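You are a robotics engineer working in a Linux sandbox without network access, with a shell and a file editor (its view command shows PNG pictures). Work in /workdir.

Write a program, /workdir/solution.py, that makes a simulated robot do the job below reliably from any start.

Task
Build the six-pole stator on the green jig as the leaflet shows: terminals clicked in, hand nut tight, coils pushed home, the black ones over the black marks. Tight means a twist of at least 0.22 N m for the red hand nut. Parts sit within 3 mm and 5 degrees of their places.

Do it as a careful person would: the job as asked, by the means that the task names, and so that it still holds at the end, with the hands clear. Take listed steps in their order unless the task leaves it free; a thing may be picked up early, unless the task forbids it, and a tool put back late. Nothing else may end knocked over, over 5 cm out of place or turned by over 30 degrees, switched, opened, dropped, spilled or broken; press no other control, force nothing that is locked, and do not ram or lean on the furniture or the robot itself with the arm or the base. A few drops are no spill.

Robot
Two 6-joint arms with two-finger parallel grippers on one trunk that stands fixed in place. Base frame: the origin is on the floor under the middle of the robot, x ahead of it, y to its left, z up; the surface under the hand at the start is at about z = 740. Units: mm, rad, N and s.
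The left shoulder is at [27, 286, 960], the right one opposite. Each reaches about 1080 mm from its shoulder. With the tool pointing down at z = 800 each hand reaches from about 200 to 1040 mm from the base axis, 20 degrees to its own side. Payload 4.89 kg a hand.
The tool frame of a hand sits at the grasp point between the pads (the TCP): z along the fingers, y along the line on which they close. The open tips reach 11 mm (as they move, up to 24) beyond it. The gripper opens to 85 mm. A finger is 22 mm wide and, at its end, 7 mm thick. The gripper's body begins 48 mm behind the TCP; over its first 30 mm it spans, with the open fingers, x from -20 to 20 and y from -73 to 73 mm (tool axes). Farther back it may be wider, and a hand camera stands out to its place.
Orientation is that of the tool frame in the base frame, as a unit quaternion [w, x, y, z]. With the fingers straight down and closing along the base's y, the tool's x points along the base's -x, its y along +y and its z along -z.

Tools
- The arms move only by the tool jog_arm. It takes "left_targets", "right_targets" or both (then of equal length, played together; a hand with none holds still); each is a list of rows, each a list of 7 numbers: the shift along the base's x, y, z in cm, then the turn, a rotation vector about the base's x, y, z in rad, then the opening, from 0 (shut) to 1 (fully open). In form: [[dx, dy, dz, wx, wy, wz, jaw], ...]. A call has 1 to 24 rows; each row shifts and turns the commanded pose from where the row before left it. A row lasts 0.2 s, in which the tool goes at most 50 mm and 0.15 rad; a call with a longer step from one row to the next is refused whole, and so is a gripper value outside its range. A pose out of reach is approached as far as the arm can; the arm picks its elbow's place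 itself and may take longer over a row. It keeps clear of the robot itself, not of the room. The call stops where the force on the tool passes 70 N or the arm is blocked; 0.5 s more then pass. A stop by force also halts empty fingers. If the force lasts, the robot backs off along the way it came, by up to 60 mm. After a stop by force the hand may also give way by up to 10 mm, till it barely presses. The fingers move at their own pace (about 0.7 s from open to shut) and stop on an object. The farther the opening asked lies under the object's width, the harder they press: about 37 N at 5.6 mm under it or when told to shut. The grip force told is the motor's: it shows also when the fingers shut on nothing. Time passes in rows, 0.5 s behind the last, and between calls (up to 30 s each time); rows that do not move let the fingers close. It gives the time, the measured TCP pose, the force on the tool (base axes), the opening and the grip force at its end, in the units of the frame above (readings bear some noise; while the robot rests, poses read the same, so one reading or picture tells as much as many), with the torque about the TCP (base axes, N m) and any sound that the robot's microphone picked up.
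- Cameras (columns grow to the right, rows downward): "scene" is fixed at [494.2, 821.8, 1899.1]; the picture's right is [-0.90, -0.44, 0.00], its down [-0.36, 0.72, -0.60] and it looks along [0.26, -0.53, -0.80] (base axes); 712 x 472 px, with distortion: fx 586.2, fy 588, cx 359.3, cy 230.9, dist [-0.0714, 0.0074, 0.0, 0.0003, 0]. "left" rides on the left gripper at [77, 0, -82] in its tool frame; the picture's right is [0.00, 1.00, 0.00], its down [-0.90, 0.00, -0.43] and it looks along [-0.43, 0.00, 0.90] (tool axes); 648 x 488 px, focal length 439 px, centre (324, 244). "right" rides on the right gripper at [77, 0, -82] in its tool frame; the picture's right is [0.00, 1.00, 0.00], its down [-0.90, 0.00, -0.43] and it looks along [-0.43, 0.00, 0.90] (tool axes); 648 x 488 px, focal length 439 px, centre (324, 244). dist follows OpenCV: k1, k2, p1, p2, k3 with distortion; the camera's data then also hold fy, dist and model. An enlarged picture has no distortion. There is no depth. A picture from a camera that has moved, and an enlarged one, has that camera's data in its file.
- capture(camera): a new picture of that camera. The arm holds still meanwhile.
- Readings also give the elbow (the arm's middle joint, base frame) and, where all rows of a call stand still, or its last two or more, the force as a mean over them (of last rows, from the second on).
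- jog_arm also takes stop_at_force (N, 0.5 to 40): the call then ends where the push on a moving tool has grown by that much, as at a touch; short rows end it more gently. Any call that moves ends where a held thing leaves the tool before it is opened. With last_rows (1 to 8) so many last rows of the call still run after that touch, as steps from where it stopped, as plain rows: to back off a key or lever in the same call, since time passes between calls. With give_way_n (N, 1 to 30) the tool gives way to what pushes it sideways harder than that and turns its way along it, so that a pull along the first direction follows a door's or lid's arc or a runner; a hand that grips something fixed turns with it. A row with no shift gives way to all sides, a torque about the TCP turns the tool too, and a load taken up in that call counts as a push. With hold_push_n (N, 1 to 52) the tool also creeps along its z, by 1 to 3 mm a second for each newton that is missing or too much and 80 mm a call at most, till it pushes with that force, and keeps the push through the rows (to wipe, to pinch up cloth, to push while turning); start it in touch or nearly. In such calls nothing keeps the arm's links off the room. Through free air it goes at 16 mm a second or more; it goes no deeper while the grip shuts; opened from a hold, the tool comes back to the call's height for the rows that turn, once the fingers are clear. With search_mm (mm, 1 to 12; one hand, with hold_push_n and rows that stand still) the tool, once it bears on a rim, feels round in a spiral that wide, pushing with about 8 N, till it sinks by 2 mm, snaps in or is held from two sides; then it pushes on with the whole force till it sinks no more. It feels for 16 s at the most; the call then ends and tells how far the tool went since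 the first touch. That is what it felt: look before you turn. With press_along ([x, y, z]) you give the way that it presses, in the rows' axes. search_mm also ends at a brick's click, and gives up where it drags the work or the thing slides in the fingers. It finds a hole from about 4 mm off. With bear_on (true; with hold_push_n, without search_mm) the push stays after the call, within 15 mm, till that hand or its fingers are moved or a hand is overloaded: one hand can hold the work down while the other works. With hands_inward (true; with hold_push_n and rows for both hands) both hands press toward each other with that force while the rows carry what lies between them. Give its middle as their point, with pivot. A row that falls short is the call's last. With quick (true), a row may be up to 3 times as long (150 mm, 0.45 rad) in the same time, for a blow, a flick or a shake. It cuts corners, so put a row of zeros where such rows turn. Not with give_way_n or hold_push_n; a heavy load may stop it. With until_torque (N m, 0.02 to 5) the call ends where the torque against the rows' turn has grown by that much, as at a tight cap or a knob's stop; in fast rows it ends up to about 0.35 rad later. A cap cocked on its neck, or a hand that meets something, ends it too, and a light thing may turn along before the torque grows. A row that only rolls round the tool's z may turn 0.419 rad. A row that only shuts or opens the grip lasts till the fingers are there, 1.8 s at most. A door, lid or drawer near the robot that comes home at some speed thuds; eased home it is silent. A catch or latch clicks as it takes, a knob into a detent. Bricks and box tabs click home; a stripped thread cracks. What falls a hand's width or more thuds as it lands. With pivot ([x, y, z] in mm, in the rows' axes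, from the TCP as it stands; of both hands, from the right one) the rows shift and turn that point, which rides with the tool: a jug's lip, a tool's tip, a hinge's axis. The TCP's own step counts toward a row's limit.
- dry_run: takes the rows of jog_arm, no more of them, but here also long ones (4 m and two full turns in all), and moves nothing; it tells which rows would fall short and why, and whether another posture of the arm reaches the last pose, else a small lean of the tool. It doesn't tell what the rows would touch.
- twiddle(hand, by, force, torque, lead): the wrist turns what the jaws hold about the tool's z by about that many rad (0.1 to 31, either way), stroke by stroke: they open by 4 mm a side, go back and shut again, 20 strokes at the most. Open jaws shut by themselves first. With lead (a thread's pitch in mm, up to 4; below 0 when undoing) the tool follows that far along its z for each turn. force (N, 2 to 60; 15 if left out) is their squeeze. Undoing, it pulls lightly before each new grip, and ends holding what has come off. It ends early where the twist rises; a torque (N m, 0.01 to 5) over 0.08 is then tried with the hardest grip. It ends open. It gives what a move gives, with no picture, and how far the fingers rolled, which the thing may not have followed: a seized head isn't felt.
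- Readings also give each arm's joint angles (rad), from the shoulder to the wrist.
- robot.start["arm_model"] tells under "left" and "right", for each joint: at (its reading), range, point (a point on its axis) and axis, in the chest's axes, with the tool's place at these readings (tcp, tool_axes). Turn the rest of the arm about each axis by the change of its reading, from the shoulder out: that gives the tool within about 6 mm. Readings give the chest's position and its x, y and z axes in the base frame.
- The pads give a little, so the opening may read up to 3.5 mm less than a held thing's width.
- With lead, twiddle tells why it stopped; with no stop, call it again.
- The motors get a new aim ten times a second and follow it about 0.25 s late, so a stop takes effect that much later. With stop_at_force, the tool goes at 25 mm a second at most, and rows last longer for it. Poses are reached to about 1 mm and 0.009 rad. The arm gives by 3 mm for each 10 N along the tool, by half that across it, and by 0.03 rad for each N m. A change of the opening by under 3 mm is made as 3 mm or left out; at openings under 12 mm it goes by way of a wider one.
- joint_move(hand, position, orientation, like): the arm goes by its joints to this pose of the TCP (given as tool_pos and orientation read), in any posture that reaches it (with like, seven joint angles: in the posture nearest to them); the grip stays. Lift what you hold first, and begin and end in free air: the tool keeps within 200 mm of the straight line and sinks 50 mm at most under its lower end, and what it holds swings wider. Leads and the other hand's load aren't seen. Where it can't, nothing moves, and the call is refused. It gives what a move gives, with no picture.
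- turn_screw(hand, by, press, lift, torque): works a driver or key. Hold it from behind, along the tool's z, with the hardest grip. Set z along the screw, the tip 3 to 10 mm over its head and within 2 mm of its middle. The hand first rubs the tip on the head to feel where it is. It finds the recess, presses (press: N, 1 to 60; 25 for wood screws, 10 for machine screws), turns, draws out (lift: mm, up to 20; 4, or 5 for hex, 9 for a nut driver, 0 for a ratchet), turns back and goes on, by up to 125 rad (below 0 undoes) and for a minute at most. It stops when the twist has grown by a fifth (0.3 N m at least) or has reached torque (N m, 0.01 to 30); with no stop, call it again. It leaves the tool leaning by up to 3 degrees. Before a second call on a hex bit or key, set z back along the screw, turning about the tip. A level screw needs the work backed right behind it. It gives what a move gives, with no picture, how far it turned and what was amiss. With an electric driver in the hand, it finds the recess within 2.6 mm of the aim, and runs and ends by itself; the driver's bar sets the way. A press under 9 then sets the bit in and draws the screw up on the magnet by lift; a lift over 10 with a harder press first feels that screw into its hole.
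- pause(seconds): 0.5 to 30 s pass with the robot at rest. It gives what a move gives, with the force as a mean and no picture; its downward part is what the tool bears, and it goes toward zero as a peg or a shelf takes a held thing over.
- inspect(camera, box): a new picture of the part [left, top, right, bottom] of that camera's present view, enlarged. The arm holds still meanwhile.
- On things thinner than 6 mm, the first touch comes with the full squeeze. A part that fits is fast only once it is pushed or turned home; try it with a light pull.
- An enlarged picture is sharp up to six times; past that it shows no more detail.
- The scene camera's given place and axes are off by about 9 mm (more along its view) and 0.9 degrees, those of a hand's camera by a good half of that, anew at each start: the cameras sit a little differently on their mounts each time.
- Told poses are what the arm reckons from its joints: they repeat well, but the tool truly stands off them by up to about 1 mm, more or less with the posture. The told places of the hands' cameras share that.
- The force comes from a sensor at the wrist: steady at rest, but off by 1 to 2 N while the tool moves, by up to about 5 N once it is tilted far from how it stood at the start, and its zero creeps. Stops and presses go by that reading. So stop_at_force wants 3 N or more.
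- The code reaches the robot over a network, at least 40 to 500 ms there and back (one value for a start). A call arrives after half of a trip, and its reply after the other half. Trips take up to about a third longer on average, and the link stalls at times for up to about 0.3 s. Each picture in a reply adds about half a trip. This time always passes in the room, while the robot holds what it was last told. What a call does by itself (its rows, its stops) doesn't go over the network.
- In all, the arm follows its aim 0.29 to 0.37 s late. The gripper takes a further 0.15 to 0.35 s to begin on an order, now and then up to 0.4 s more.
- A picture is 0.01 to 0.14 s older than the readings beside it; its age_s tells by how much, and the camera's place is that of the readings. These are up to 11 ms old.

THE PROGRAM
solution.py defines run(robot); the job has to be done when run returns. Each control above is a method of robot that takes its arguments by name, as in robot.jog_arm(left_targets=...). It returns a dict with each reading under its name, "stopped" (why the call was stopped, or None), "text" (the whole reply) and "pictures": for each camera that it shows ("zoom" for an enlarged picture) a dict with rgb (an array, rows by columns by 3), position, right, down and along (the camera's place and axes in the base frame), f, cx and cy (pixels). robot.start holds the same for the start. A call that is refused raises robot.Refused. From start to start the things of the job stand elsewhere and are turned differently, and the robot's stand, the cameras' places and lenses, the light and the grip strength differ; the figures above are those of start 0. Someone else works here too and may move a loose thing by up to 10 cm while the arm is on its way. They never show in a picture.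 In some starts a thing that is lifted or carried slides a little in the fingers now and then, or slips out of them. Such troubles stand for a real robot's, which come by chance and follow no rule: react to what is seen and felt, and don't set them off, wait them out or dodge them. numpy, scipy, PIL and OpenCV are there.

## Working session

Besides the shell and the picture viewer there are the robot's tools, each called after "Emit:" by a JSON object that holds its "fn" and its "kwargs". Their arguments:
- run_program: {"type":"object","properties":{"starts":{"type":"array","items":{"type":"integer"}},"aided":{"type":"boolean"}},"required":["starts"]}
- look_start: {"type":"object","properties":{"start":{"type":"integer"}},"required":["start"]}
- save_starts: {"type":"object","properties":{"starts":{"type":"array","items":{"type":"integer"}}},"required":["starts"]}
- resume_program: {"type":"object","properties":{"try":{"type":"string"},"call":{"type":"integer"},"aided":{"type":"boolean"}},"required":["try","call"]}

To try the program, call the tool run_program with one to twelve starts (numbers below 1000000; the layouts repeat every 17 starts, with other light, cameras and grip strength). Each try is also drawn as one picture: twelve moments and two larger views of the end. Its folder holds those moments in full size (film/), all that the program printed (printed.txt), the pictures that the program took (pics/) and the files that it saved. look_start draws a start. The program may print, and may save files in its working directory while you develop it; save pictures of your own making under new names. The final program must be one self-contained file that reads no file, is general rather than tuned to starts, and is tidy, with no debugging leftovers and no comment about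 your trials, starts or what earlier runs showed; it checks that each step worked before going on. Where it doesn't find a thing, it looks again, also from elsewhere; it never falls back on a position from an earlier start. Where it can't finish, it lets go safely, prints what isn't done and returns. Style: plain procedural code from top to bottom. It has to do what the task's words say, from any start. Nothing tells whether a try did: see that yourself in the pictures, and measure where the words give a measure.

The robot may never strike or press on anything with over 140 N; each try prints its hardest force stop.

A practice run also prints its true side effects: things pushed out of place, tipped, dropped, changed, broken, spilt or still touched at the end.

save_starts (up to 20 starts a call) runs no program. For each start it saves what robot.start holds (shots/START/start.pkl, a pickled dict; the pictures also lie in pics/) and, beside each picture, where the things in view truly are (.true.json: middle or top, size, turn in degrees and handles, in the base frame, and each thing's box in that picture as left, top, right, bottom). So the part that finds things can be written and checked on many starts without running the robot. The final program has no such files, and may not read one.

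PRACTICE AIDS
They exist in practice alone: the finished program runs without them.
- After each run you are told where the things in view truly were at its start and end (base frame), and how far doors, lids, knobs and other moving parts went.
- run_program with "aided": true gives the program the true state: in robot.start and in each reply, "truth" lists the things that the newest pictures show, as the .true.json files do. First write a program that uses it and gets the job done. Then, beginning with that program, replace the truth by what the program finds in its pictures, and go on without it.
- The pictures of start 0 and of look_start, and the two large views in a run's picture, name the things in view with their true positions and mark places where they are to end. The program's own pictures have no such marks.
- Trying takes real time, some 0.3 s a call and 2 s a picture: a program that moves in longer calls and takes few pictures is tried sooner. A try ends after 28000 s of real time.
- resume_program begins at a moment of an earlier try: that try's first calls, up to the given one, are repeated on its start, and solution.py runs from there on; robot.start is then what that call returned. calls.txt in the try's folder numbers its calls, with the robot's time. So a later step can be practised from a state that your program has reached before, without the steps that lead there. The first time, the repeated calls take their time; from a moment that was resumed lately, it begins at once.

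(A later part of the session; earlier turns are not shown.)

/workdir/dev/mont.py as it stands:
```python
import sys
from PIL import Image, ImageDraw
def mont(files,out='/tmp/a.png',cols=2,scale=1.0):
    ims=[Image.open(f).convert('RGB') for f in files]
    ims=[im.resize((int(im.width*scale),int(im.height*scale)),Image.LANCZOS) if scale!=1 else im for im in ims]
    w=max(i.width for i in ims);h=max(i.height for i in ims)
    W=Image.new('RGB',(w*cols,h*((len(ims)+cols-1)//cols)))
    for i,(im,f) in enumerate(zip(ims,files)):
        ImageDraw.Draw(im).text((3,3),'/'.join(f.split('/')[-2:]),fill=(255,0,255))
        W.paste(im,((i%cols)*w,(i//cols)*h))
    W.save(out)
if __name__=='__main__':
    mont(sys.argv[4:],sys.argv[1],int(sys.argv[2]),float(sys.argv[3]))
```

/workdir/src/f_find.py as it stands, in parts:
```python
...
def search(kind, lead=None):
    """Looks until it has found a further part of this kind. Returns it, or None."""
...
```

Emit:
{"fn": "run_program", "kwargs": {"starts": [1,2,3,4,5,6], "aided": true}}

```text
start 1: the program ran to its end; ended at 1642 s after 645 calls; force stops 0; side effects: none; picture: runs/011_start1/film.png
truly, at the start (base frame, mm): lamination pack middle [640.0, 185.0, 756.0], turned -78.0 degrees; lamination pack middle [670.0, 330.0, 756.0], turned -110.0 degrees; lamination pack middle [790.0, 245.0, 756.0], turned -82.0 degrees; copper rivet middle [766.0, 147.0, 752.0], turned 19.0 degrees; copper rivet middle [714.0, -83.0, 752.0], turned 23.0 degrees; copper rivet middle [622.0, -83.0, 752.0], turned 18.0 degrees; copper coil middle [842.0, -338.0, 754.0], turned 136.0 degrees; copper coil middle [804.0, -62.0, 754.0], turned -41.0 degrees; black coil middle [515.0, -229.0, 754.0], turned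 169.0 degrees; copper coil middle [561.0, -64.0, 754.0], turned 122.0 degrees; copper coil middle [705.0, -218.0, 754.0], turned 1.0 degrees; black coil middle [844.0, -10.0, 754.0], turned 129.0 degrees; terminal plate middle [705.0, -360.0, 757.0], turned -75.0 degrees; clamp collar middle [458.0, -46.0, 750.0], turned -123.0 degrees; brass terminal middle [617.0, -232.0, 744.0], turned -27.0 degrees; brass terminal middle [543.0, 14.0, 744.0], turned 83.0 degrees
truly, at the end (base frame, mm): lamination pack middle [670.0, 0.0, 787.0], turned -90.0 degrees; lamination pack middle [670.0, 0.0, 782.0], turned -90.0 degrees; lamination pack middle [671.0, 0.0, 791.0], turned -90.0 degrees; copper rivet middle [659.0, -18.0, 786.0], turned 69.0 degrees; copper coil middle [636.0, -20.0, 786.0], turned -151.0 degrees; black coil middle [671.0, -39.0, 786.0], turned 88.0 degrees; copper coil middle [637.0, 18.0, 786.0], turned 150.0 degrees; copper coil middle [703.0, -20.0, 786.0], turned -30.0 degrees; black coil middle [671.0, 38.0, 786.0], turned 90.0 degrees; terminal plate middle [670.0, 0.0, 797.0], turned -90.0 degrees; clamp collar middle [670.0, 0.0, 810.0], turned -125.0 degrees; brass terminal middle [648.0, 0.0, 804.0], turned 150.0 degrees; magnet cage middle [670.0, -750.0, 753.0], turned -90.0 degrees
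Not done: copper coil

start 2: the program ran to its end; ended at 1313 s after 511 calls; force stops 0; side effects: none; picture: runs/011_start2/film.png
truly, at the start (base frame, mm): lamination pack middle [690.0, 235.0, 756.0], turned -78.0 degrees; lamination pack middle [720.0, 380.0, 756.0], turned -110.0 degrees; lamination pack middle [840.0, 295.0, 756.0], turned -82.0 degrees; copper rivet middle [839.0, -228.0, 752.0], turned -44.0 degrees; copper rivet middle [511.0, -6.0, 752.0], turned -69.0 degrees; copper rivet middle [827.0, 2.0, 752.0], turned 179.0 degrees; copper coil middle [750.0, -207.0, 754.0], turned 130.0 degrees; copper coil middle [602.0, 132.0, 754.0], turned -28.0 degrees; black coil middle [882.0, -229.0, 754.0], turned -33.0 degrees; copper coil middle [816.0, 203.0, 754.0], turned 114.0 degrees; copper coil middle [605.0, 29.0, 754.0], turned -94.0 degrees; black coil middle [674.0, -228.0, 754.0], turned -161.0 degrees; terminal plate middle [755.0, -310.0, 757.0], turned -75.0 degrees; clamp collar middle [692.0, -120.0, 750.0], turned -18.0 degrees; brass terminal middle [838.0, 39.0, 744.0], turned -17.0 degrees; brass terminal middle [741.0, 143.0, 744.0], turned -60.0 degrees
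truly, at the end (base frame, mm): lamination pack middle [720.0, 50.0, 791.0], turned -90.0 degrees; lamination pack middle [720.0, 50.0, 782.0], turned -90.0 degrees; lamination pack middle [720.0, 50.0, 787.0], turned -90.0 degrees; copper rivet middle [709.0, 32.0, 786.0], turned -20.0 degrees; copper rivet middle [710.0, 68.0, 786.0], turned -82.0 degrees; copper coil middle [754.0, 69.0, 786.0], turned -151.0 degrees; copper coil middle [754.0, 31.0, 786.0], turned -30.0 degrees; black coil middle [720.0, 88.0, 786.0], turned 90.0 degrees; copper coil middle [687.0, 68.0, 786.0], turned 150.0 degrees; copper coil middle [687.0, 30.0, 786.0], turned 30.0 degrees; black coil middle [720.0, 11.0, 786.0], turned 90.0 degrees; terminal plate middle [720.0, 50.0, 797.0], turned -90.0 degrees; clamp collar middle [720.0, 50.0, 810.0], turned 2.0 degrees; brass terminal middle [731.0, 31.0, 804.0], turned 150.0 degrees; brass terminal middle [698.0, 50.0, 804.0], turned 63.0 degrees; red hand nut middle [720.0, 50.0, 830.0], turned -18.0 degrees
The stator is built.

start 3: the program ran to its end; ended at 1369 s after 561 calls; force stops 0; side effects: none; picture: runs/011_start3/film.png
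truly, at the start (base frame, mm): lamination pack middle [640.0, 185.0, 756.0], turned -78.0 degrees; lamination pack middle [670.0, 330.0, 756.0], turned -110.0 degrees; lamination pack middle [790.0, 245.0, 756.0], turned -82.0 degrees; copper rivet middle [778.0, -20.0, 752.0], turned 142.0 degrees; copper rivet middle [858.0, 110.0, 757.0], turned -61.0 degrees; copper rivet middle [845.0, -7.0, 752.0], turned 42.0 degrees; copper coil middle [651.0, -273.0, 754.0], turned 6.0 degrees; copper coil middle [454.0, -238.0, 754.0], turned 157.0 degrees; black coil middle [593.0, -251.0, 754.0], turned 35.0 degrees; copper coil middle [741.0, -290.0, 754.0], turned -69.0 degrees; copper coil middle [843.0, -179.0, 754.0], turned -4.0 degrees; black coil middle [792.0, -430.0, 754.0], turned 64.0 degrees; terminal plate middle [705.0, -360.0, 757.0], turned -75.0 degrees; clamp collar middle [897.0, -319.0, 750.0], turned 134.0 degrees; brass terminal middle [470.0, -178.0, 744.0], turned 72.0 degrees; brass terminal middle [537.0, -322.0, 744.0], turned -59.0 degrees
truly, at the end (base frame, mm): lamination pack middle [670.0, 0.0, 787.0], turned -90.0 degrees; lamination pack middle [670.0, 0.0, 782.0], turned -90.0 degrees; lamination pack middle [670.0, 0.0, 791.0], turned -90.0 degrees; copper rivet middle [659.0, -18.0, 786.0], turned -177.0 degrees; copper coil middle [703.0, 19.0, 786.0], turned 30.0 degrees; copper coil middle [636.0, -19.0, 786.0], turned 31.0 degrees; black coil middle [670.0, -38.0, 786.0], turned -90.0 degrees; copper coil middle [703.0, -20.0, 786.0], turned -30.0 degrees; copper coil middle [637.0, 19.0, 786.0], turned -30.0 degrees; black coil middle [670.0, 38.0, 786.0], turned 90.0 degrees; terminal plate middle [670.0, 0.0, 797.0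], turned -91.0 degrees; clamp collar middle [670.0, 0.0, 810.0], turned 155.0 degrees; brass terminal middle [681.0, 19.0, 804.0], turned -159.0 degrees; brass terminal middle [648.0, 0.0, 804.0], turned 152.0 degrees; red hand nut middle [670.0, 0.0, 830.0], turned 40.0 degrees; magnet cage middle [670.0, -750.0, 753.0], turned -90.0 degrees
The stator is built.

start 4: the program ran to its end; ended at 1303 s after 545 calls; force stops 0; side effects: none; picture: runs/011_start4/film.png
truly, at the start (base frame, mm): lamination pack middle [690.0, 235.0, 756.0], turned -78.0 degrees; lamination pack middle [720.0, 380.0, 756.0], turned -110.0 degrees; lamination pack middle [840.0, 295.0, 756.0], turned -82.0 degrees; copper rivet middle [896.0, 101.0, 757.0], turned -117.0 degrees; copper rivet middle [635.0, 107.0, 752.0], turned -28.0 degrees; copper rivet middle [749.0, -143.0, 752.0], turned 78.0 degrees; copper coil middle [595.0, -31.0, 754.0], turned -125.0 degrees; copper coil middle [513.0, -116.0, 754.0], turned 58.0 degrees; black coil middle [915.0, -313.0, 754.0], turned 13.0 degrees; copper coil middle [567.0, 111.0, 754.0], turned 80.0 degrees; copper coil middle [874.0, -45.0, 754.0], turned -57.0 degrees; black coil middle [742.0, -233.0, 754.0], turned 49.0 degrees; terminal plate middle [755.0, -310.0, 757.0], turned -75.0 degrees; clamp collar middle [635.0, -125.0, 750.0], turned 127.0 degrees; brass terminal middle [935.0, -155.0, 744.0], turned 40.0 degrees; brass terminal middle [674.0, -72.0, 744.0], turned 160.0 degrees
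truly, at the end (base frame, mm): lamination pack middle [720.0, 50.0, 791.0], turned -90.0 degrees; lamination pack middle [720.0, 49.0, 782.0], turned -90.0 degrees; lamination pack middle [721.0, 50.0, 787.0], turned -90.0 degrees; copper rivet middle [709.0, 31.0, 786.0], turned -67.0 degrees; copper rivet middle [709.0, 68.0, 786.0], turned -48.0 degrees; copper coil middle [754.0, 31.0, 786.0], turned 150.0 degrees; copper coil middle [754.0, 69.0, 786.0], turned -151.0 degrees; black coil middle [720.0, 88.0, 786.0], turned 90.0 degrees; copper coil middle [686.0, 30.0, 786.0], turned 32.0 degrees; copper coil middle [687.0, 69.0, 786.0], turned -30.0 degrees; black coil middle [720.0, 11.0, 786.0], turned 92.0 degrees; terminal plate middle [720.0, 50.0, 797.0], turned -90.0 degrees; clamp collar middle [720.0, 49.0, 810.0], turned 146.0 degrees; brass terminal middle [698.0, 50.0, 804.0], turned -180.0 degrees; brass terminal middle [730.0, 31.0, 804.0], turned 153.0 degrees; red hand nut middle [720.0, 50.0, 830.0], turned 153.0 degrees
The stator is built.

start 5: the program ran to its end; ended at 1380 s after 498 calls; force stops 0; side effects: none; picture: runs/011_start5/film.png
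truly, at the start (base frame, mm): lamination pack middle [690.0, 335.0, 756.0], turned -78.0 degrees; lamination pack middle [720.0, 480.0, 756.0], turned -110.0 degrees; lamination pack middle [840.0, 395.0, 756.0], turned -82.0 degrees; copper rivet middle [747.0, -5.0, 752.0], turned -129.0 degrees; copper rivet middle [612.0, 204.0, 752.0], turned 101.0 degrees; copper rivet middle [829.0, 126.0, 752.0], turned 1.0 degrees; copper coil middle [590.0, 39.0, 754.0], turned 23.0 degrees; copper coil middle [889.0, -151.0, 754.0], turned 53.0 degrees; black coil middle [665.0, -82.0, 754.0], turned -24.0 degrees; copper coil middle [856.0, -269.0, 754.0], turned -5.0 degrees; copper coil middle [599.0, 253.0, 754.0], turned -123.0 degrees; black coil middle [939.0, -148.0, 754.0], turned -59.0 degrees; terminal plate middle [753.0, -211.0, 757.0], turned -79.0 degrees; clamp collar middle [853.0, 67.0, 750.0], turned -12.0 degrees; brass terminal middle [705.0, -10.0, 744.0], turned 146.0 degrees; brass terminal middle [742.0, 43.0, 744.0], turned -124.0 degrees
truly, at the end (base frame, mm): lamination pack middle [720.0, 150.0, 787.0], turned -89.0 degrees; lamination pack middle [720.0, 150.0, 782.0], turned -89.0 degrees; lamination pack middle [720.0, 150.0, 791.0], turned -89.0 degrees; copper rivet middle [709.0, 132.0, 786.0], turned -61.0 degrees; copper rivet middle [709.0, 168.0, 786.0], turned -15.0 degrees; copper coil middle [754.0, 132.0, 786.0], turned -29.0 degrees; copper coil middle [687.0, 169.0, 786.0], turned -30.0 degrees; black coil middle [721.0, 112.0, 786.0], turned -89.0 degrees; copper coil middle [687.0, 131.0, 786.0], turned 30.0 degrees; copper coil middle [753.0, 170.0, 786.0], turned -149.0 degrees; black coil middle [719.0, 188.0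, 786.0], turned -89.0 degrees; terminal plate middle [720.0, 150.0, 797.0], turned -90.0 degrees; clamp collar middle [719.0, 150.0, 810.0], turned -31.0 degrees; brass terminal middle [730.0, 131.0, 804.0], turned 152.0 degrees; brass terminal middle [730.0, 169.0, 804.0], turned -154.0 degrees; brass terminal middle [698.0, 150.0, 804.0], turned 149.0 degrees
The stator is built.

start 6: the program ran to its end; ended at 1628 s after 599 calls; force stops 0; side effects: none; picture: runs/011_start6/film.png
truly, at the start (base frame, mm): lamination pack middle [740.0, 185.0, 756.0], turned -78.0 degrees; lamination pack middle [770.0, 330.0, 756.0], turned -110.0 degrees; lamination pack middle [890.0, 245.0, 756.0], turned -82.0 degrees; copper rivet middle [702.0, -211.0, 752.0], turned 39.0 degrees; copper rivet middle [844.0, 106.0, 752.0], turned 48.0 degrees; copper rivet middle [932.0, 163.0, 752.0], turned -130.0 degrees; copper coil middle [877.0, -349.0, 754.0], turned -117.0 degrees; copper coil middle [977.0, -246.0, 754.0], turned 74.0 degrees; black coil middle [695.0, -335.0, 754.0], turned -147.0 degrees; copper coil middle [568.0, 61.0, 754.0], turned 139.0 degrees; copper coil middle [915.0, -9.0, 754.0], turned -173.0 degrees; black coil middle [904.0, -71.0, 754.0], turned 100.0 degrees; terminal plate middle [805.0, -360.0, 757.0], turned -75.0 degrees; clamp collar middle [788.0, -129.0, 750.0], turned -78.0 degrees; brass terminal middle [984.0, -332.0, 744.0], turned -172.0 degrees; brass terminal middle [877.0, 4.0, 744.0], turned 64.0 degrees
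truly, at the end (base frame, mm): lamination pack middle [771.0, 0.0, 787.0], turned -90.0 degrees; lamination pack middle [770.0, -1.0, 782.0], turned -90.0 degrees; lamination pack middle [770.0, 0.0, 791.0], turned -90.0 degrees; copper rivet middle [760.0, -19.0, 786.0], turned 98.0 degrees; copper coil middle [737.0, 18.0, 786.0], turned -30.0 degrees; black coil middle [770.0, 38.0, 786.0], turned -90.0 degrees; copper coil middle [803.0, -20.0, 786.0], turned 150.0 degrees; copper coil middle [736.0, -20.0, 786.0], turned -151.0 degrees; black coil middle [770.0, -39.0, 786.0], turned 91.0 degrees; terminal plate middle [770.0, 0.0, 797.0], turned -90.0 degrees; clamp collar middle [770.0, 1.0, 810.0], turned -90.0 degrees; brass terminal middle [748.0, 0.0, 804.0], turned -118.0 degrees
The stator is built.
```

```bash
cd /workdir && cat > dev/sum.py <<'P'
import sys,re,glob
for d in sys.argv[1:]:
    L=open(d+'/trace.txt').read().split('\n'); print('==',d, open(d+'/printed.txt').read().strip()[-200:].replace('\n',' / '))
    step=None;n=-1
    for i,l in enumerate(L):
        s=l.strip()
        if s.startswith('> do_step'): n+=1; step=f"{n}:"+s.split('<step ')[1].split(' [')[0]
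        why=None
        if re.match(r'< (pick_up|hand_over|slide_in|finish|tighten|do_step) False',s) or re.match(r'< (examine|true_grip|seated_gap|search|press_home) None',s) or s.startswith('> search') or s.startswith('> salvage') or s.startswith('!'): why=s[:110]
        m=re.match(r'< seated_gap (\S+) ',s)
        if m and m[1]!='None' and abs(float(m[1]))>1.1: why=s
        if s.startswith('#') and 'stop=' in s:
            st=s.split('stop=')[1]
            if (not st.startswith('None') and 'changed by as much' not in st and 'torque asked' not in st) or ('heard' in st and 'heard: snap' not in st) or (st.startswith('None') and len(st)>8 and 'heard: snap' not in st and 'fingers rolled' not in st):
                why=s.split(' {')[0]+' '+re.search(r'pos\[.*?\]',s)[0]+' '+re.search(r'open \S+',s)[0]+' '+st[:150]
        if why: print(f' L{i+1} [{step}]',why)
P
python3 dev/sum.py runs/011_start*/
```

```text
== runs/011_start1/ Not done: copper coil
 L197 [4:rivet] #135 jog_arm left pos[685.1, 48.6, 890.9] open 0.0 stopped in row 6 (left hand): the held thing left the tool; the commanded pose is now the measured one heard: thud | stopped in row 6 (left hand): the
 L199 [4:rivet] < slide_in False cpu0
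 L208 [4:rivet] < seated_gap None cpu0
 L209 [4:rivet] < finish False cpu0
 L212 [4:rivet] > search rivet [685.29  47.53 891.1 ] t=306.6 call=138
 L228 [4:rivet] #151 jog_arm right pos[713.4, 98.2, 795.8] open 0.0 stopped in row 7 (right hand): the held thing left the tool; the commanded pose is now the measured one stopped in row 7 (right hand): the held thing 
 L229 [4:rivet] < pick_up False cpu0
 L232 [4:rivet] > search rivet [713.68  96.65 776.66] t=337.4 call=151
 L837 [16:copper coil] < seated_gap 2.23 cpu0
 L847 [16:copper coil] < seated_gap 1.84 cpu0
 L901 [17:copper coil] < seated_gap 1.73 cpu0
 L911 [17:copper coil] < seated_gap 1.92 cpu0
 L921 [17:copper coil] < seated_gap 1.84 cpu0
 L922 [17:copper coil] < finish False cpu1
 L925 [17:copper coil] > search copper coil [670.46  -2.13 781.54] t=1400.2 call=543
 L926 [17:copper coil] < search None cpu5
 L927 [17:copper coil] > search copper coil t=1445.2 call=560
 L928 [17:copper coil] < search None cpu27
 L929 [17:copper coil] < do_step False cpu35
== runs/011_start2/ The stator is built.
 L315 [7:terminal] < pick_up False cpu0
 L466 [9:terminal] < examine None cpu4
 L467 [9:terminal] > search terminal [ 630.26 -351.16  744.3 ] t=601.8 call=275
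 L468 [9:terminal] < search None cpu7
 L626 [12:black coil] < examine None cpu5
 L627 [12:black coil] > search black coil [ 672.68 -226.6   754.29] t=962.1 call=367
 L838 [16:copper coil] < seated_gap 1.16 cpu0
== runs/011_start3/ The stator is built.
 L491 [10:collar] < pick_up False cpu0
 L509 [10:collar] < examine None cpu4
 L510 [10:collar] > search collar [667.98  64.91 757.01] t=607.1 call=295
 L511 [10:collar] < search None cpu9
 L527 [10:collar] < examine None cpu3
 L528 [10:collar] > search collar [ 896.78 -317.58  751.1 ] t=651.6 call=315
 L544 [10:collar] < examine None cpu4
 L545 [10:collar] < search None cpu10
 L829 [16:copper coil] < seated_gap 1.66 cpu0
 L968 [17:copper coil] < seated_gap 1.65 cpu0
 L978 [17:copper coil] < seated_gap 1.23 cpu0
== runs/011_start4/ The stator is built.
 L177 [3:rivet] < seated_gap 1.71 cpu0
 L384 [8:terminal] #230 jog_arm left pos[508.4, 213.1, 951.3] open 21.2 stopped in row 16 (right hand): the held thing left the tool; the commanded pose is now the measured one heard: thud | stopped in row 16 (right hand):
 L390 [8:terminal] < hand_over False cpu0
 L393 [8:terminal] > search terminal [551.3   0.1 849.3] t=475.0 call=236
 L909 [17:copper coil] < seated_gap 1.53 cpu0
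 L919 [17:copper coil] < seated_gap 1.54 cpu0
 L929 [17:copper coil] < seated_gap 1.49 cpu0
== runs/011_start5/ The stator is built.
== runs/011_start6/ The stator is built.
 L179 [3:rivet] < seated_gap 1.40 cpu0
 L484 [9:terminal] < pick_up False cpu0
 L502 [9:terminal] < examine None cpu4
 L503 [9:terminal] > search terminal [858.89 -89.3  745.86] t=679.8 call=289
 L504 [9:terminal] < search None cpu8
 L520 [9:terminal] < examine None cpu4
 L521 [9:terminal] > search terminal [590.31 -60.47 745.84] t=735.5 call=310
 L522 [9:terminal] < search None cpu8
 L540 [9:terminal] #337 jog_arm right pos[582.6, -12.9, 858.3] open 0.0 stopped in row 10 (right hand): the held thing left the tool; the commanded pose is now the measured one heard: thud | stopped in row 10 (right hand):
 L541 [9:terminal] < hand_over False cpu0
 L544 [9:terminal] > search terminal [582.28  -6.78 839.9 ] t=806.9 call=337
 L614 [10:collar] #385 jog_arm right pos[778.2, -57.1, 890.1] open 0.0 stopped in row 6 (right hand): the held thing left the tool; the commanded pose is now the measured one heard: thud | stopped in row 6 (right hand): t
 L616 [10:collar] < slide_in False cpu0
 L625 [10:collar] < seated_gap None cpu0
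 L626 [10:collar] < finish False cpu0
 L629 [10:collar] > search collar [778.13 -56.97 890.77] t=927.5 call=388
 L830 [13:black coil] < seated_gap 1.77 cpu0
 L1007 [17:copper coil] < seated_gap 1.47 cpu0
```

```bash
cd /workdir && sed -n '822,922p' runs/011_start1/trace.txt | grep -v pose_in | cut -c1-200
```

```text
   fit[seat_in] pack v170 share 0.96 moved [ 0.01 -0.24  0.13] [0.  0.  0.2]
  < line_up [637.9   16.44 808.84] r[ -46.4 -173.7   -0. ] cpu0
  #492 jog_arm left {'stop_at_force': 8.0} pos[630.8, 21.1, 809.2] F[0.6, 0.2, -0.9] M[-0.03, 0.06, 0.01] open 26.9 g28.9 stop=None 
 < slide_in True cpu0
 #493 jog_arm left {} pos[630.8, 21.1, 809.2] F[0.8, 0.3, -0.3] M[-0.04, 0.08, 0.0] open 39.6 g0.0 stop=None 
 > press_home <step copper coil [-19. -33.   7.]> 7.00 t=1289.7 call=494
  #496 jog_arm left {'stop_at_force': 32.0} pos[619.6, 28.2, 809.3] F[-19.4, 12.2, 3.0] M[0.08, 0.26, 0.02] open 15.6 g0.1 stop=None 
 < press_home left cpu0
 > finish <step copper coil [-19. -33.   7.]> left 3 t=1299.7 call=498
  > seated_gap left <step copper coil [-19. -33.   7.]> t=1299.7 call=498
   fit[seat_in] pack v171 share 0.94 moved [ 0.45  0.02 -0.1 ] [-0.  -0.   0.3]
   fit[seated_gap] copper coil v171 share 0.35 moved [-0.56 -0.1  -0.  ] [-0.2 -0.3  1.4]
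   fit[seated_gap] copper coil v171 share 0.98 moved [ 0.35  0.02 -0.24] [-0.5  0.1  3.4]
   fit[seated_gap] copper coil v171 share 0.98 moved [-0.13  0.29 -0.24] [-0.5  0.1  3.4]
   fit[seated_gap] copper coil v171 share 0.54 moved [-0.63  0.2   0.1 ] [0.3 0.5 1.3]
  < seated_gap 2.23 cpu0
  > press_home <step copper coil [-19. -33.   7.]> 2.23 t=1299.7 call=499
   #501 jog_arm left {'stop_at_force': 32.0} pos[619.6, 27.3, 809.2] F[-19.6, 12.8, 4.8] M[0.06, 0.34, 0.0] open 15.6 g0.4 stop=None 
  < press_home left cpu0
  > seated_gap left <step copper coil [-19. -33.   7.]> t=1309.7 call=503
   fit[seat_in] pack v172 share 0.95 moved [ 0.32 -0.11 -0.01] [-0.   0.   0.3]
   fit[seated_gap] copper coil v172 share 0.62 moved [-0.67  0.05  0.07] [ 0.4 -0.   0. ]
   fit[seated_gap] copper coil v172 share 0.99 moved [ 0.11 -0.07 -0.3 ] [ 0.1 -0.2 -0.5]
   fit[seated_gap] copper coil v172 share 0.99 moved [ 0.59 -0.34 -0.29] [ 0.1 -0.2 -0.5]
   fit[seated_gap] copper coil v172 share 0.65 moved [-0.23  0.07  0.15] [ 0.2  0.2 -0.5]
  < seated_gap 1.84 cpu0
  > press_home <step copper coil [-19. -33.   7.]> 1.84 t=1309.7 call=504
   #506 jog_arm left {'stop_at_force': 32.0} pos[619.6, 27.8, 808.6] F[-20.2, 12.9, 4.8] M[0.05, 0.28, 0.03] open 15.6 g0.1 stop=None 
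  < press_home left cpu0
  > seated_gap left <step copper coil [-19. -33.   7.]> t=1319.7 call=508
   fit[seat_in] pack v173 share 0.96 moved [ 0.69 -0.25  0.1 ] [0.  0.  0.2]
   fit[seated_gap] copper coil v173 share 0.44 moved [-0.01 -0.29  0.04] [0.2 0.3 1.9]
   fit[seated_gap] copper coil v173 share 0.99 moved [ 0.03 -0.16 -0.2 ] [-0.1 -0.1 -0.1]
   fit[seated_gap] copper coil v173 share 0.99 moved [-0.42  0.1  -0.21] [-0.1 -0.1 -0.1]
   fit[seated_gap] copper coil v173 share 0.34 moved [-0.14  0.16 -0.02] [ 0.1  0.1 -0.2]
  < seated_gap 0.90 cpu0
 < finish True cpu1
< do_step True cpu4
> do_step <step copper coil [ 19. -33.   7.]> t=1319.7 call=509
 > examine <copper coil [ 842.8 -339.3  756. ] up[ 0. -0.  1.] s0.81 rise0.00> t=1319.7 call=509
 < examine <copper coil [ 842.6 -339.7  756. ] up[ 0. -0.  1.] s1.00 rise0.28> cpu1
 > best_move t=1333.1 call=515
 < best_move (<right w26.9 o39.9 c0.1 tilt0 tool[ 843. -340.  776.] G[ 0.   0.  19.9]>, <right w26.9 o39.9 c0.5 tilt0 tool[631. -25. 808.] G[ 0.   0.  19.9]>) cpu0
 > pick_up <copper coil [ 842.6 -339.7  756. ] up[ 0. -0.  1.] s0.50 rise0.28> <right w26.9 o39.9 c0.1 tilt0 tool[ 843. -340.  776.] G[ 0.   0.  19.9]> t=1333.1 call=515
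  fit[pick_up] copper coil v177 share 0.94 moved [ 0.37 -0.3  -0.01] [-0.  -0.   0.1]
  #518 jog_arm right {'stop_at_force': 5.0} pos[842.0, -337.7, 775.4] F[0.2, 1.0, 2.1] M[-0.14, 0.01, 0.05] open 39.6 g0.0 stop=None 
  #519 jog_arm right {} pos[842.0, -337.6, 775.4] F[0.4, 0.3, 1.8] M[-0.05, 0.06, 0.06] open 26.9 g28.8 stop=None 
  #520 jog_arm right {'stop_at_force': 15.0} pos[842.1, -337.7, 805.4] F[0.4, 0.6, 0.9] M[-0.09, 0.03, 0.04] open 26.9 g29.0 stop=None 
 < pick_up True cpu0
 > slide_in <step copper coil [ 19. -33.   7.]> <right w26.9 o39.9 c0.5 tilt0 tool[631. -25. 808.] G[ 0.   0.  19.9]> t=1345.6 call=520
  > line_up <step copper coil [ 19. -33.   7.]> <right w26.9 o39.9 c0.5 tilt0 tool[631. -25. 808.] G[ 0.   0.  19.9]> t=1345.6 call=520
   > true_grip <right w26.9 o39.9 c0.5 tilt0 tool[631. -25. 808.] G[ 0.   0.  19.9]> copper coil t=1349.5 call=521
    fit[held_pose] copper coil v178 share 0.43 moved [-0.42 -0.32 -0.4 ] [-1.1  2.  -0.1]
    fit[held_pose] copper coil v178 share 0.98 moved [-0.96 -0.58  1.97] [ 0.2 -0.1  0. ]
    fit[held_pose] copper coil v178 share 0.98 moved [ 0.87  0.45 -2.  ] [ 0.2 -0.1  0. ]
    fit[held_pose] copper coil v178 share 0.56 moved [-0.48 -0.12  0.26] [-0.9  1.  -0.3]
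    fit[held_pose] copper coil v178 share 0.65 moved [-0.28 -0.16  0.64] [ 0.7 -1.6 -0.2]
   < true_grip [ 0.1   0.08 21.9 ] r[  -0.  -179.9    0.2] cpu0
   #523 jog_arm right {'stop_at_force': 6.0} pos[612.2, -33.2, 809.8] F[0.2, 0.9, 1.5] M[-0.12, 0.0, 0.07] open 26.9 g28.9 stop=None 
   fit[held_pose] copper coil v179 share 0.97 moved [-0.02 -0.01  0.03] [-0.   0.1  0. ]
   fit[seat_in] pack v179 share 1.00 moved [ 0.32 -0.22  0.04] [0.  0.  0.3]
  < line_up [638.02 -21.41 810.35] r[  47.  -173.7    0.2] cpu0
  #525 jog_arm right {'stop_at_force': 8.0} pos[631.4, -23.0, 808.6] F[-0.3, 0.4, 1.0] M[-0.04, -0.06, 0.06] open 26.9 g28.2 stop=None 
 < slide_in True cpu0
 #526 jog_arm right {} pos[631.3, -23.0, 808.6] F[-0.2, 0.8, 1.7] M[-0.11, -0.05, 0.05] open 39.6 g0.0 stop=None 
 > press_home <step copper coil [ 19. -33.   7.]> 7.00 t=1363.2 call=527
  #530 jog_arm left {'stop_at_force': 32.0} pos[619.3, -30.3, 808.2] F[-14.2, -8.4, 1.9] M[-0.13, 0.3, 0.03] open 15.6 g0.5 stop=None 
 < press_home left cpu0
 > finish <step copper coil [ 19. -33.   7.]> left 3 t=1380.8 call=532
  > seated_gap left <step copper coil [ 19. -33.   7.]> t=1380.8 call=532
   fit[seat_in] pack v180 share 0.92 moved [ 0.22 -0.33 -0.03] [-0.  -0.   0.3]
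   fit[seated_gap] copper coil v180 share 0.50 moved [-0.27 -0.24  0.04] [-0.3 -0.1  2.1]
   fit[seated_gap] copper coil v180 share 0.99 moved [-0.02  0.51 -0.18] [-0.3 -0.3  2.3]
   fit[seated_gap] copper coil v180 share 0.99 moved [ 0.46  0.78 -0.17] [-0.3 -0.3  2.3]
   fit[seated_gap] copper coil v180 share 0.54 moved [-0.19 -0.03  0.04] [-0.1  0.4  0.2]
  < seated_gap 1.73 cpu0
  > press_home <step copper coil [ 19. -33.   7.]> 1.73 t=1380.8 call=533
   #535 jog_arm left {'stop_at_force': 32.0} pos[619.7, -30.8, 809.1] F[-16.4, -10.2, 4.1] M[-0.12, 0.33, 0.05] open 15.6 g0.5 stop=None 
  < press_home left cpu0
  > seated_gap left <step copper coil [ 19. -33.   7.]> t=1390.7 call=537
   fit[seat_in] pack v181 share 0.93 moved [ 0.44 -0.26  0.05] [ 0.  -0.   0.3]
   fit[seated_gap] copper coil v181 share 0.38 moved [-0.22 -0.26 -0.01] [-0.1 -0.1  1.1]
   fit[seated_gap] copper coil v181 share 0.99 moved [-0.13  0.32 -0.2 ] [-0.2 -0.2  2.6]
   fit[seated_gap] copper coil v181 share 0.99 moved [ 0.34  0.6  -0.19] [-0.2 -0.2  2.6]
   fit[seated_gap] copper coil v181 share 0.50 moved [-0.01  0.02 -0.  ] [-0.1 -0.1  1.4]
  < seated_gap 1.92 cpu0
  > press_home <step copper coil [ 19. -33.   7.]> 1.92 t=1390.7 call=538
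   #540 jog_arm left {'stop_at_force': 32.0} pos[619.3, -30.2, 808.2] F[-14.4, -8.5, 1.6] M[-0.15, 0.25, 0.06] open 16.0 g0.3 stop=None 
  < press_home left cpu0
  > seated_gap left <step copper coil [ 19. -33.   7.]> t=1400.2 call=542
   fit[seat_in] pack v182 share 0.96 moved [ 0.34 -0.1   0.1 ] [-0.   0.   0.3]
   fit[seated_gap] copper coil v182 share 0.44 moved [-0.52 -0.12  0.04] [-0.2  0.  -1.2]
   fit[seated_gap] copper coil v182 share 1.00 moved [ 0.15  0.   -0.23] [ 0.  -0.1 -1. ]
   fit[seated_gap] copper coil v182 share 1.00 moved [ 0.63  0.28 -0.22] [ 0.  -0.1 -1. ]
   fit[seated_gap] copper coil v182 share 0.54 moved [-0.1  -0.09  0.13] [ 0.2  0.4 -0.6]
  < seated_gap 1.84 cpu0
 < finish False cpu1
```

```bash
cd /workdir && sed -n '300,322p;448,480p;608,640p' runs/011_start2/trace.txt | cut -c1-220
```

```text
 < finish True cpu0
< do_step True cpu6
> do_step <step terminal [18. 11. 15.]> t=385.4 call=179
 > examine <terminal [ 630.9 -352.   744.3] up[ 1. -0. -0.] s0.88 rise0.00> t=385.4 call=179
  fit[pose_in] terminal v74 share 0.71 moved [ 0.38 -0.17 -0.21] [ 0.3 -0.2 -0. ]
  fit[pose_in] terminal v74 share 0.46 moved [ 0.05 -0.12  0.2 ] [-1.5 -0.2 -0.1]
  fit[pose_in] terminal v74 share 0.50 moved [ 0.08 -0.04  0.08] [1.1 1.1 0.5]
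  fit[pose_in] terminal v74 share 0.61 moved [ 0.02 -0.8  -0.04] [ 0.4 -0.4 -4.4]
 < examine <terminal [ 630.3 -351.2  744.3] up[ 1.  0. -0.] s1.00 rise0.70> cpu1
 > best_move t=394.3 call=184
 < best_move None cpu0
 > best_handover t=394.3 call=184
 < best_handover (<right w8.8 o21.8 c0.1 tilt0 tool[ 641. -349.  765.] G[20.6  0.  -1.8]>, <None w8.8 oNone c0.0 tilt45 tool[549.  25. 875.] G[ 0.   0.  35.2]>, <left w8.8 o21.8 c0.0 tilt0 tool[730.  32. 830.] G[ 0.   0.
 > pick_up <terminal [ 630.3 -351.2  744.3] up[ 1.  0. -0.] s0.50 rise0.70> <right w8.8 o21.8 c0.1 tilt0 tool[ 641. -349.  765.] G[20.6  0.  -1.8]> t=394.3 call=184
  fit[pick_up] terminal v75 share 0.18 moved [-0.03 -0.07  0.  ] [ 0.  -0.  -0.2]
 < pick_up False cpu0
 > free_hands terminal t=399.3 call=186
 < free_hands None cpu0
 > examine <terminal [837.1  39.4 744.2] up[1. 0. 0.] s0.86 rise0.00> t=399.3 call=186
  fit[pose_in] terminal v78 share 0.81 moved [ 1.2   0.08 -1.19] [-0.7  0.2 -0.2]
  fit[pose_in] terminal v78 share 0.79 moved [ 1.13  0.08 -1.11] [-0.9  0.3 -0.3]
  fit[pose_in] terminal v78 share 0.33 moved [ 0.24  0.08 -0.24] [1.1 1.3 0.2]
  fit[pose_in] terminal v78 share 0.70 moved [0.22 1.67 0.09] [-0.   1.5  8.6]
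 < finish True cpu0
< do_step True cpu6
> do_step <step terminal [ -0. -21.  15.]> t=589.2 call=269
 > examine <terminal [ 630.3 -351.2  744.3] up[ 1.  0. -0.] s0.50 rise0.70> t=589.2 call=269
  fit[pose_in] terminal v103 share 0.16 moved [ 0.16 -0.13 -0.24] [-0.6 -0.3  0.7]
  fit[pose_in] terminal v103 share 0.16 moved [ 0.12 -0.07  0.12] [-0.2 -0.  -0.1]
  fit[pose_in] terminal v103 share 0.14 moved [-0.01 -0.05  0.04] [ 0.   0.  -0.2]
  fit[pose_in] terminal v103 share 0.17 moved [-0.04 -0.12  0.13] [ 0.  -0.   0.5]
  fit[pose_in] terminal v103 share 0.15 moved [-0.09  0.25  0.06] [ 1.1 -0.2  0.2]
  fit[pose_in] terminal v103 share 0.15 moved [ 0.21 -0.09 -0.16] [-0.2 -0.2  0.1]
  fit[pose_in] terminal v103 share 0.20 moved [-0.13 -0.04 -0.12] [-0.4  0.8 -0.4]
  fit[pose_in] terminal v103 share 0.17 moved [-0.03  0.06 -0.1 ] [-0.1  0.   0.2]
  fit[pose_in] terminal v103 share 0.14 moved [0.17 0.01 0.07] [-0.2 -0.7 -0.1]
  fit[pose_in] terminal v103 share 0.15 moved [-0.   -0.04  0.11] [ 0.2 -0.1 -0.2]
  fit[pose_in] terminal v103 share 0.18 moved [ 0.02  0.01 -0.11] [-0.1 -0.3 -0.1]
  fit[pose_in] terminal v103 share 0.16 moved [ 0.1   0.03 -0.01] [ 0.  -0.   0.1]
  fit[pose_in] terminal v103 share 0.16 moved [ 0.   -0.13  0.03] [0.8 0.2 0.1]
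  fit[pose_in] terminal v103 share 0.16 moved [-0.28  0.03  0.19] [ 0.5 -0.2 -0.9]
 < examine None cpu4
 > search terminal [ 630.26 -351.16  744.3 ] t=601.8 call=275
 < search None cpu7
 > examine <terminal [ 680.1 -397.9  744.1] up[ 1.  0. -0.] s0.88 rise0.00> t=635.7 call=289
  fit[pose_in] terminal v113 share 0.86 moved [-0.04 -0.01  0.07] [-0.8 -0.6  0.1]
  fit[pose_in] terminal v113 share 0.41 moved [0.04 0.14 0.36] [-1.4 -0.3  1.4]
  fit[pose_in] terminal v113 share 0.49 moved [-0.08  0.09  0.33] [0.5 1.3 0.5]
  fit[pose_in] terminal v113 share 0.86 moved [-0.36 -0.19  1.12] [-0.8 -0.8 -3.8]
 < examine <terminal [ 680.3 -397.8  744.3] up[ 1.   -0.02 -0.  ] s1.00 rise0.08> cpu2
 > best_move t=643.8 call=294
 < best_move None cpu0
 > best_handover t=643.8 call=294
 < best_handover (<right w8.8 o21.8 c0.1 tilt1 tool[ 691. -395.  765.] G[20.6  0.  -1.8]>, <None w8.8 oNone c0.0 tilt45 tool[549.  25. 875.] G[ 0.   0.  35.2]>, <left w8.8 o21.8 c0.0 tilt0 tool[698.  51. 830.] G[ 0.   0.
 > pick_up <terminal [ 680.3 -397.8  744.3] up[ 1.   -0.02 -0.  ] s0.50 rise0.08> <right w8.8 o21.8 c0.1 tilt1 tool[ 691. -395.  765.] G[20.6  0.  -1.8]> t=643.8 call=294
  fit[pick_up] terminal v114 share 0.89 moved [ 0.05 -0.06  0.07] [ 0.  -0.  -0.1]
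 < finish True cpu1
< do_step True cpu3
> do_step <step black coil [38.  0.  7.]> t=954.2 call=362
 > examine <black coil [ 672.7 -227.   754.3] up[-0. -0.  1.] s0.86 rise0.00> t=954.2 call=362
  fit[pose_in] black coil v137 share 0.50 moved [0.06 0.11 0.18] [-0.   0.5  0.1]
  fit[pose_in] black coil v137 share 0.45 moved [ 0.51 -0.34 -0.26] [-1.   0.7 -0.1]
  fit[pose_in] black coil v137 share 0.32 moved [-0.04 -0.32 -0.01] [ 0.8  0.9 -0.8]
  fit[pose_in] black coil v137 share 0.34 moved [ 0.11 -0.38 -0.01] [ 0.8  1.4 -0.4]
  fit[pose_in] black coil v137 share 0.38 moved [-0.91  0.36  0.66] [3.1 1.2 1.7]
  fit[pose_in] black coil v137 share 0.41 moved [-0.51  0.12  0.19] [ 0.5 -0.4 -0.5]
  fit[pose_in] black coil v137 share 0.29 moved [-0.2   0.04 -0.09] [ 0.8  1.1 -0.5]
  fit[pose_in] black coil v137 share 0.51 moved [0.05 0.13 0.25] [-0.   0.5  0.1]
  fit[pose_in] black coil v137 share 0.25 moved [ 0.07 -0.   -0.07] [-1.8  0.3  0.3]
  fit[pose_in] black coil v137 share 0.28 moved [ 0.66  0.15 -0.58] [1.3 0.5 0.5]
  fit[pose_in] black coil v137 share 0.45 moved [-0.82  0.16  0.89] [-1.6 -0.2  0.6]
  fit[pose_in] black coil v137 share 0.22 moved [ 0.27 -0.15 -0.02] [ 0.  -0.5 -0.6]
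  fit[pose_in] black coil v137 share 0.32 moved [-0.02  0.02 -0.05] [1.  1.4 0.2]
  fit[pose_in] black coil v137 share 0.24 moved [-0.12  0.27  0.01] [ 0.2 -0.6  0.3]
 < examine None cpu5
 > search black coil [ 672.68 -226.6   754.29] t=962.1 call=367
  > examine <black coil [ 672.8 -226.8  754.4] up[ 0. -0.  1.] s0.83 rise0.00> t=975.1 call=370
   fit[pose_in] black coil v141 share 0.61 moved [ 0.34  0.06 -0.02] [-0.1 -0.5  0.1]
   fit[pose_in] black coil v141 share 0.57 moved [-0.46  0.07  1.11] [ 0.6 -0.2  1. ]
   fit[pose_in] black coil v141 share 0.37 moved [-0.14  0.07  0.19] [-0.1  0.  -2.4]
   fit[pose_in] black coil v141 share 0.30 moved [-0.25 -0.14  0.5 ] [-0.7 -0.4 -1.2]
   fit[pose_in] black coil v141 share 0.43 moved [ 0.03  0.15 -0.43] [ 1.3 -0.7  0.8]
   fit[pose_in] black coil v141 share 0.43 moved [-0.09  0.16  0.1 ] [3.1 1.3 1. ]
   fit[pose_in] black coil v141 share 0.43 moved [-0.33  0.04  0.  ] [1.2 0.5 0.4]
   fit[pose_in] black coil v141 share 0.30 moved [ 0.03  0.13 -0.19] [2.3 1.2 0.6]
   fit[pose_in] black coil v141 share 0.61 moved [ 0.33  0.06 -0.01] [-0.1 -0.5  0.1]
   fit[pose_in] black coil v141 share 0.25 moved [-0.1  -0.03 -0.06] [ 0.4  1.6 -0. ]
   fit[pose_in] black coil v141 share 0.38 moved [-0.81  0.14  0.81] [-0.6 -0.2 -0.3]
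   fit[pose_in] black coil v141 share 0.26 moved [-0.32 -0.01  0.09] [-0.1  0.5 -1.2]
```

```bash
cd /workdir && sed -n '641,660p' runs/011_start2/trace.txt | cut -c1-220; cd runs/011_start2/ov; python3 /workdir/dev/mont.py /tmp/m.png 3 0.66 136.jpg 137.jpg 140.jpg 141.jpg 142.jpg 143.jpg
```

```text
   fit[pose_in] black coil v141 share 0.44 moved [-0.68  0.41  0.65] [ 1.3 -1.7  0.2]
   fit[pose_in] black coil v141 share 0.42 moved [-0.75  0.1   0.7 ] [-1.4  0.7  0.3]
  < examine <black coil [ 674.7 -226.5  754.4] up[-0. -0.  1.] s1.00 rise-1.77> cpu5
 < search <black coil [ 674.7 -226.5  754.4] up[-0. -0.  1.] s1.00 rise-1.77> cpu6
 > best_move t=988.4 call=376
 < best_move (<left w26.9 o39.9 c0.4 tilt0 tool[ 675. -227.  774.] G[ 0.   0.  19.9]>, <left w26.9 o39.9 c0.2 tilt0 tool[719.   6. 807.] G[ 0.   0.  19.9]>) cpu0
 > pick_up <black coil [ 674.7 -226.5  754.4] up[-0. -0.  1.] s0.50 rise-1.77> <left w26.9 o39.9 c0.4 tilt0 tool[ 675. -227.  774.] G[ 0.   0.  19.9]> t=988.4 call=376
  fit[pick_up] black coil v142 share 0.94 moved [-1.25  0.26  0.57] [-0.   0.1 -0.3]
  #379 jog_arm left {'stop_at_force': 5.0} pos[673.6, -227.7, 772.4] F[-0.9, -0.2, -0.8] M[0.04, -0.14, 0.01] open 40.3 g0.1 stop=None 
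  #380 jog_arm left {} pos[673.6, -227.7, 772.4] F[-0.9, -0.2, -0.6] M[0.05, -0.14, 0.0] open 26.9 g35.0 stop=None 
  #381 jog_arm left {'stop_at_force': 15.0} pos[674.0, -227.7, 802.7] F[-0.6, -0.1, -1.3] M[0.04, -0.08, -0.03] open 26.9 g34.6 stop=None 
 < pick_up True cpu0
 > slide_in <step black coil [38.  0.  7.]> <left w26.9 o39.9 c0.2 tilt0 tool[719.   6. 807.] G[ 0.   0.  19.9]> t=1005.0 call=381
  > line_up <step black coil [38.  0.  7.]> <left w26.9 o39.9 c0.2 tilt0 tool[719.   6. 807.] G[ 0.   0.  19.9]> t=1005.0 call=381
   > true_grip <left w26.9 o39.9 c0.2 tilt0 tool[719.   6. 807.] G[ 0.   0.  19.9]> black coil t=1010.2 call=382
    fit[held_pose] black coil v143 share 0.87 moved [-0.01  0.47  1.02] [-0.2 -0.1  0.2]
   < true_grip [ 0.55  0.05 18.85] r[  -0.3 -179.8    0.2] cpu0
   #384 jog_arm left {'stop_at_force': 6.0} pos[719.1, -17.4, 805.2] F[-0.3, -0.3, -0.7] M[0.05, -0.05, 0.0] open 26.9 g34.5 stop=None 
   fit[held_pose] black coil v144 share 0.74 moved [ 0.09 -0.06 -0.06] [-0.   0.4 -0.4]
   fit[seat_in] pack v144 share 0.96 moved [ 0.35 -0.13 -0.11] [0.  0.  0.3]
```

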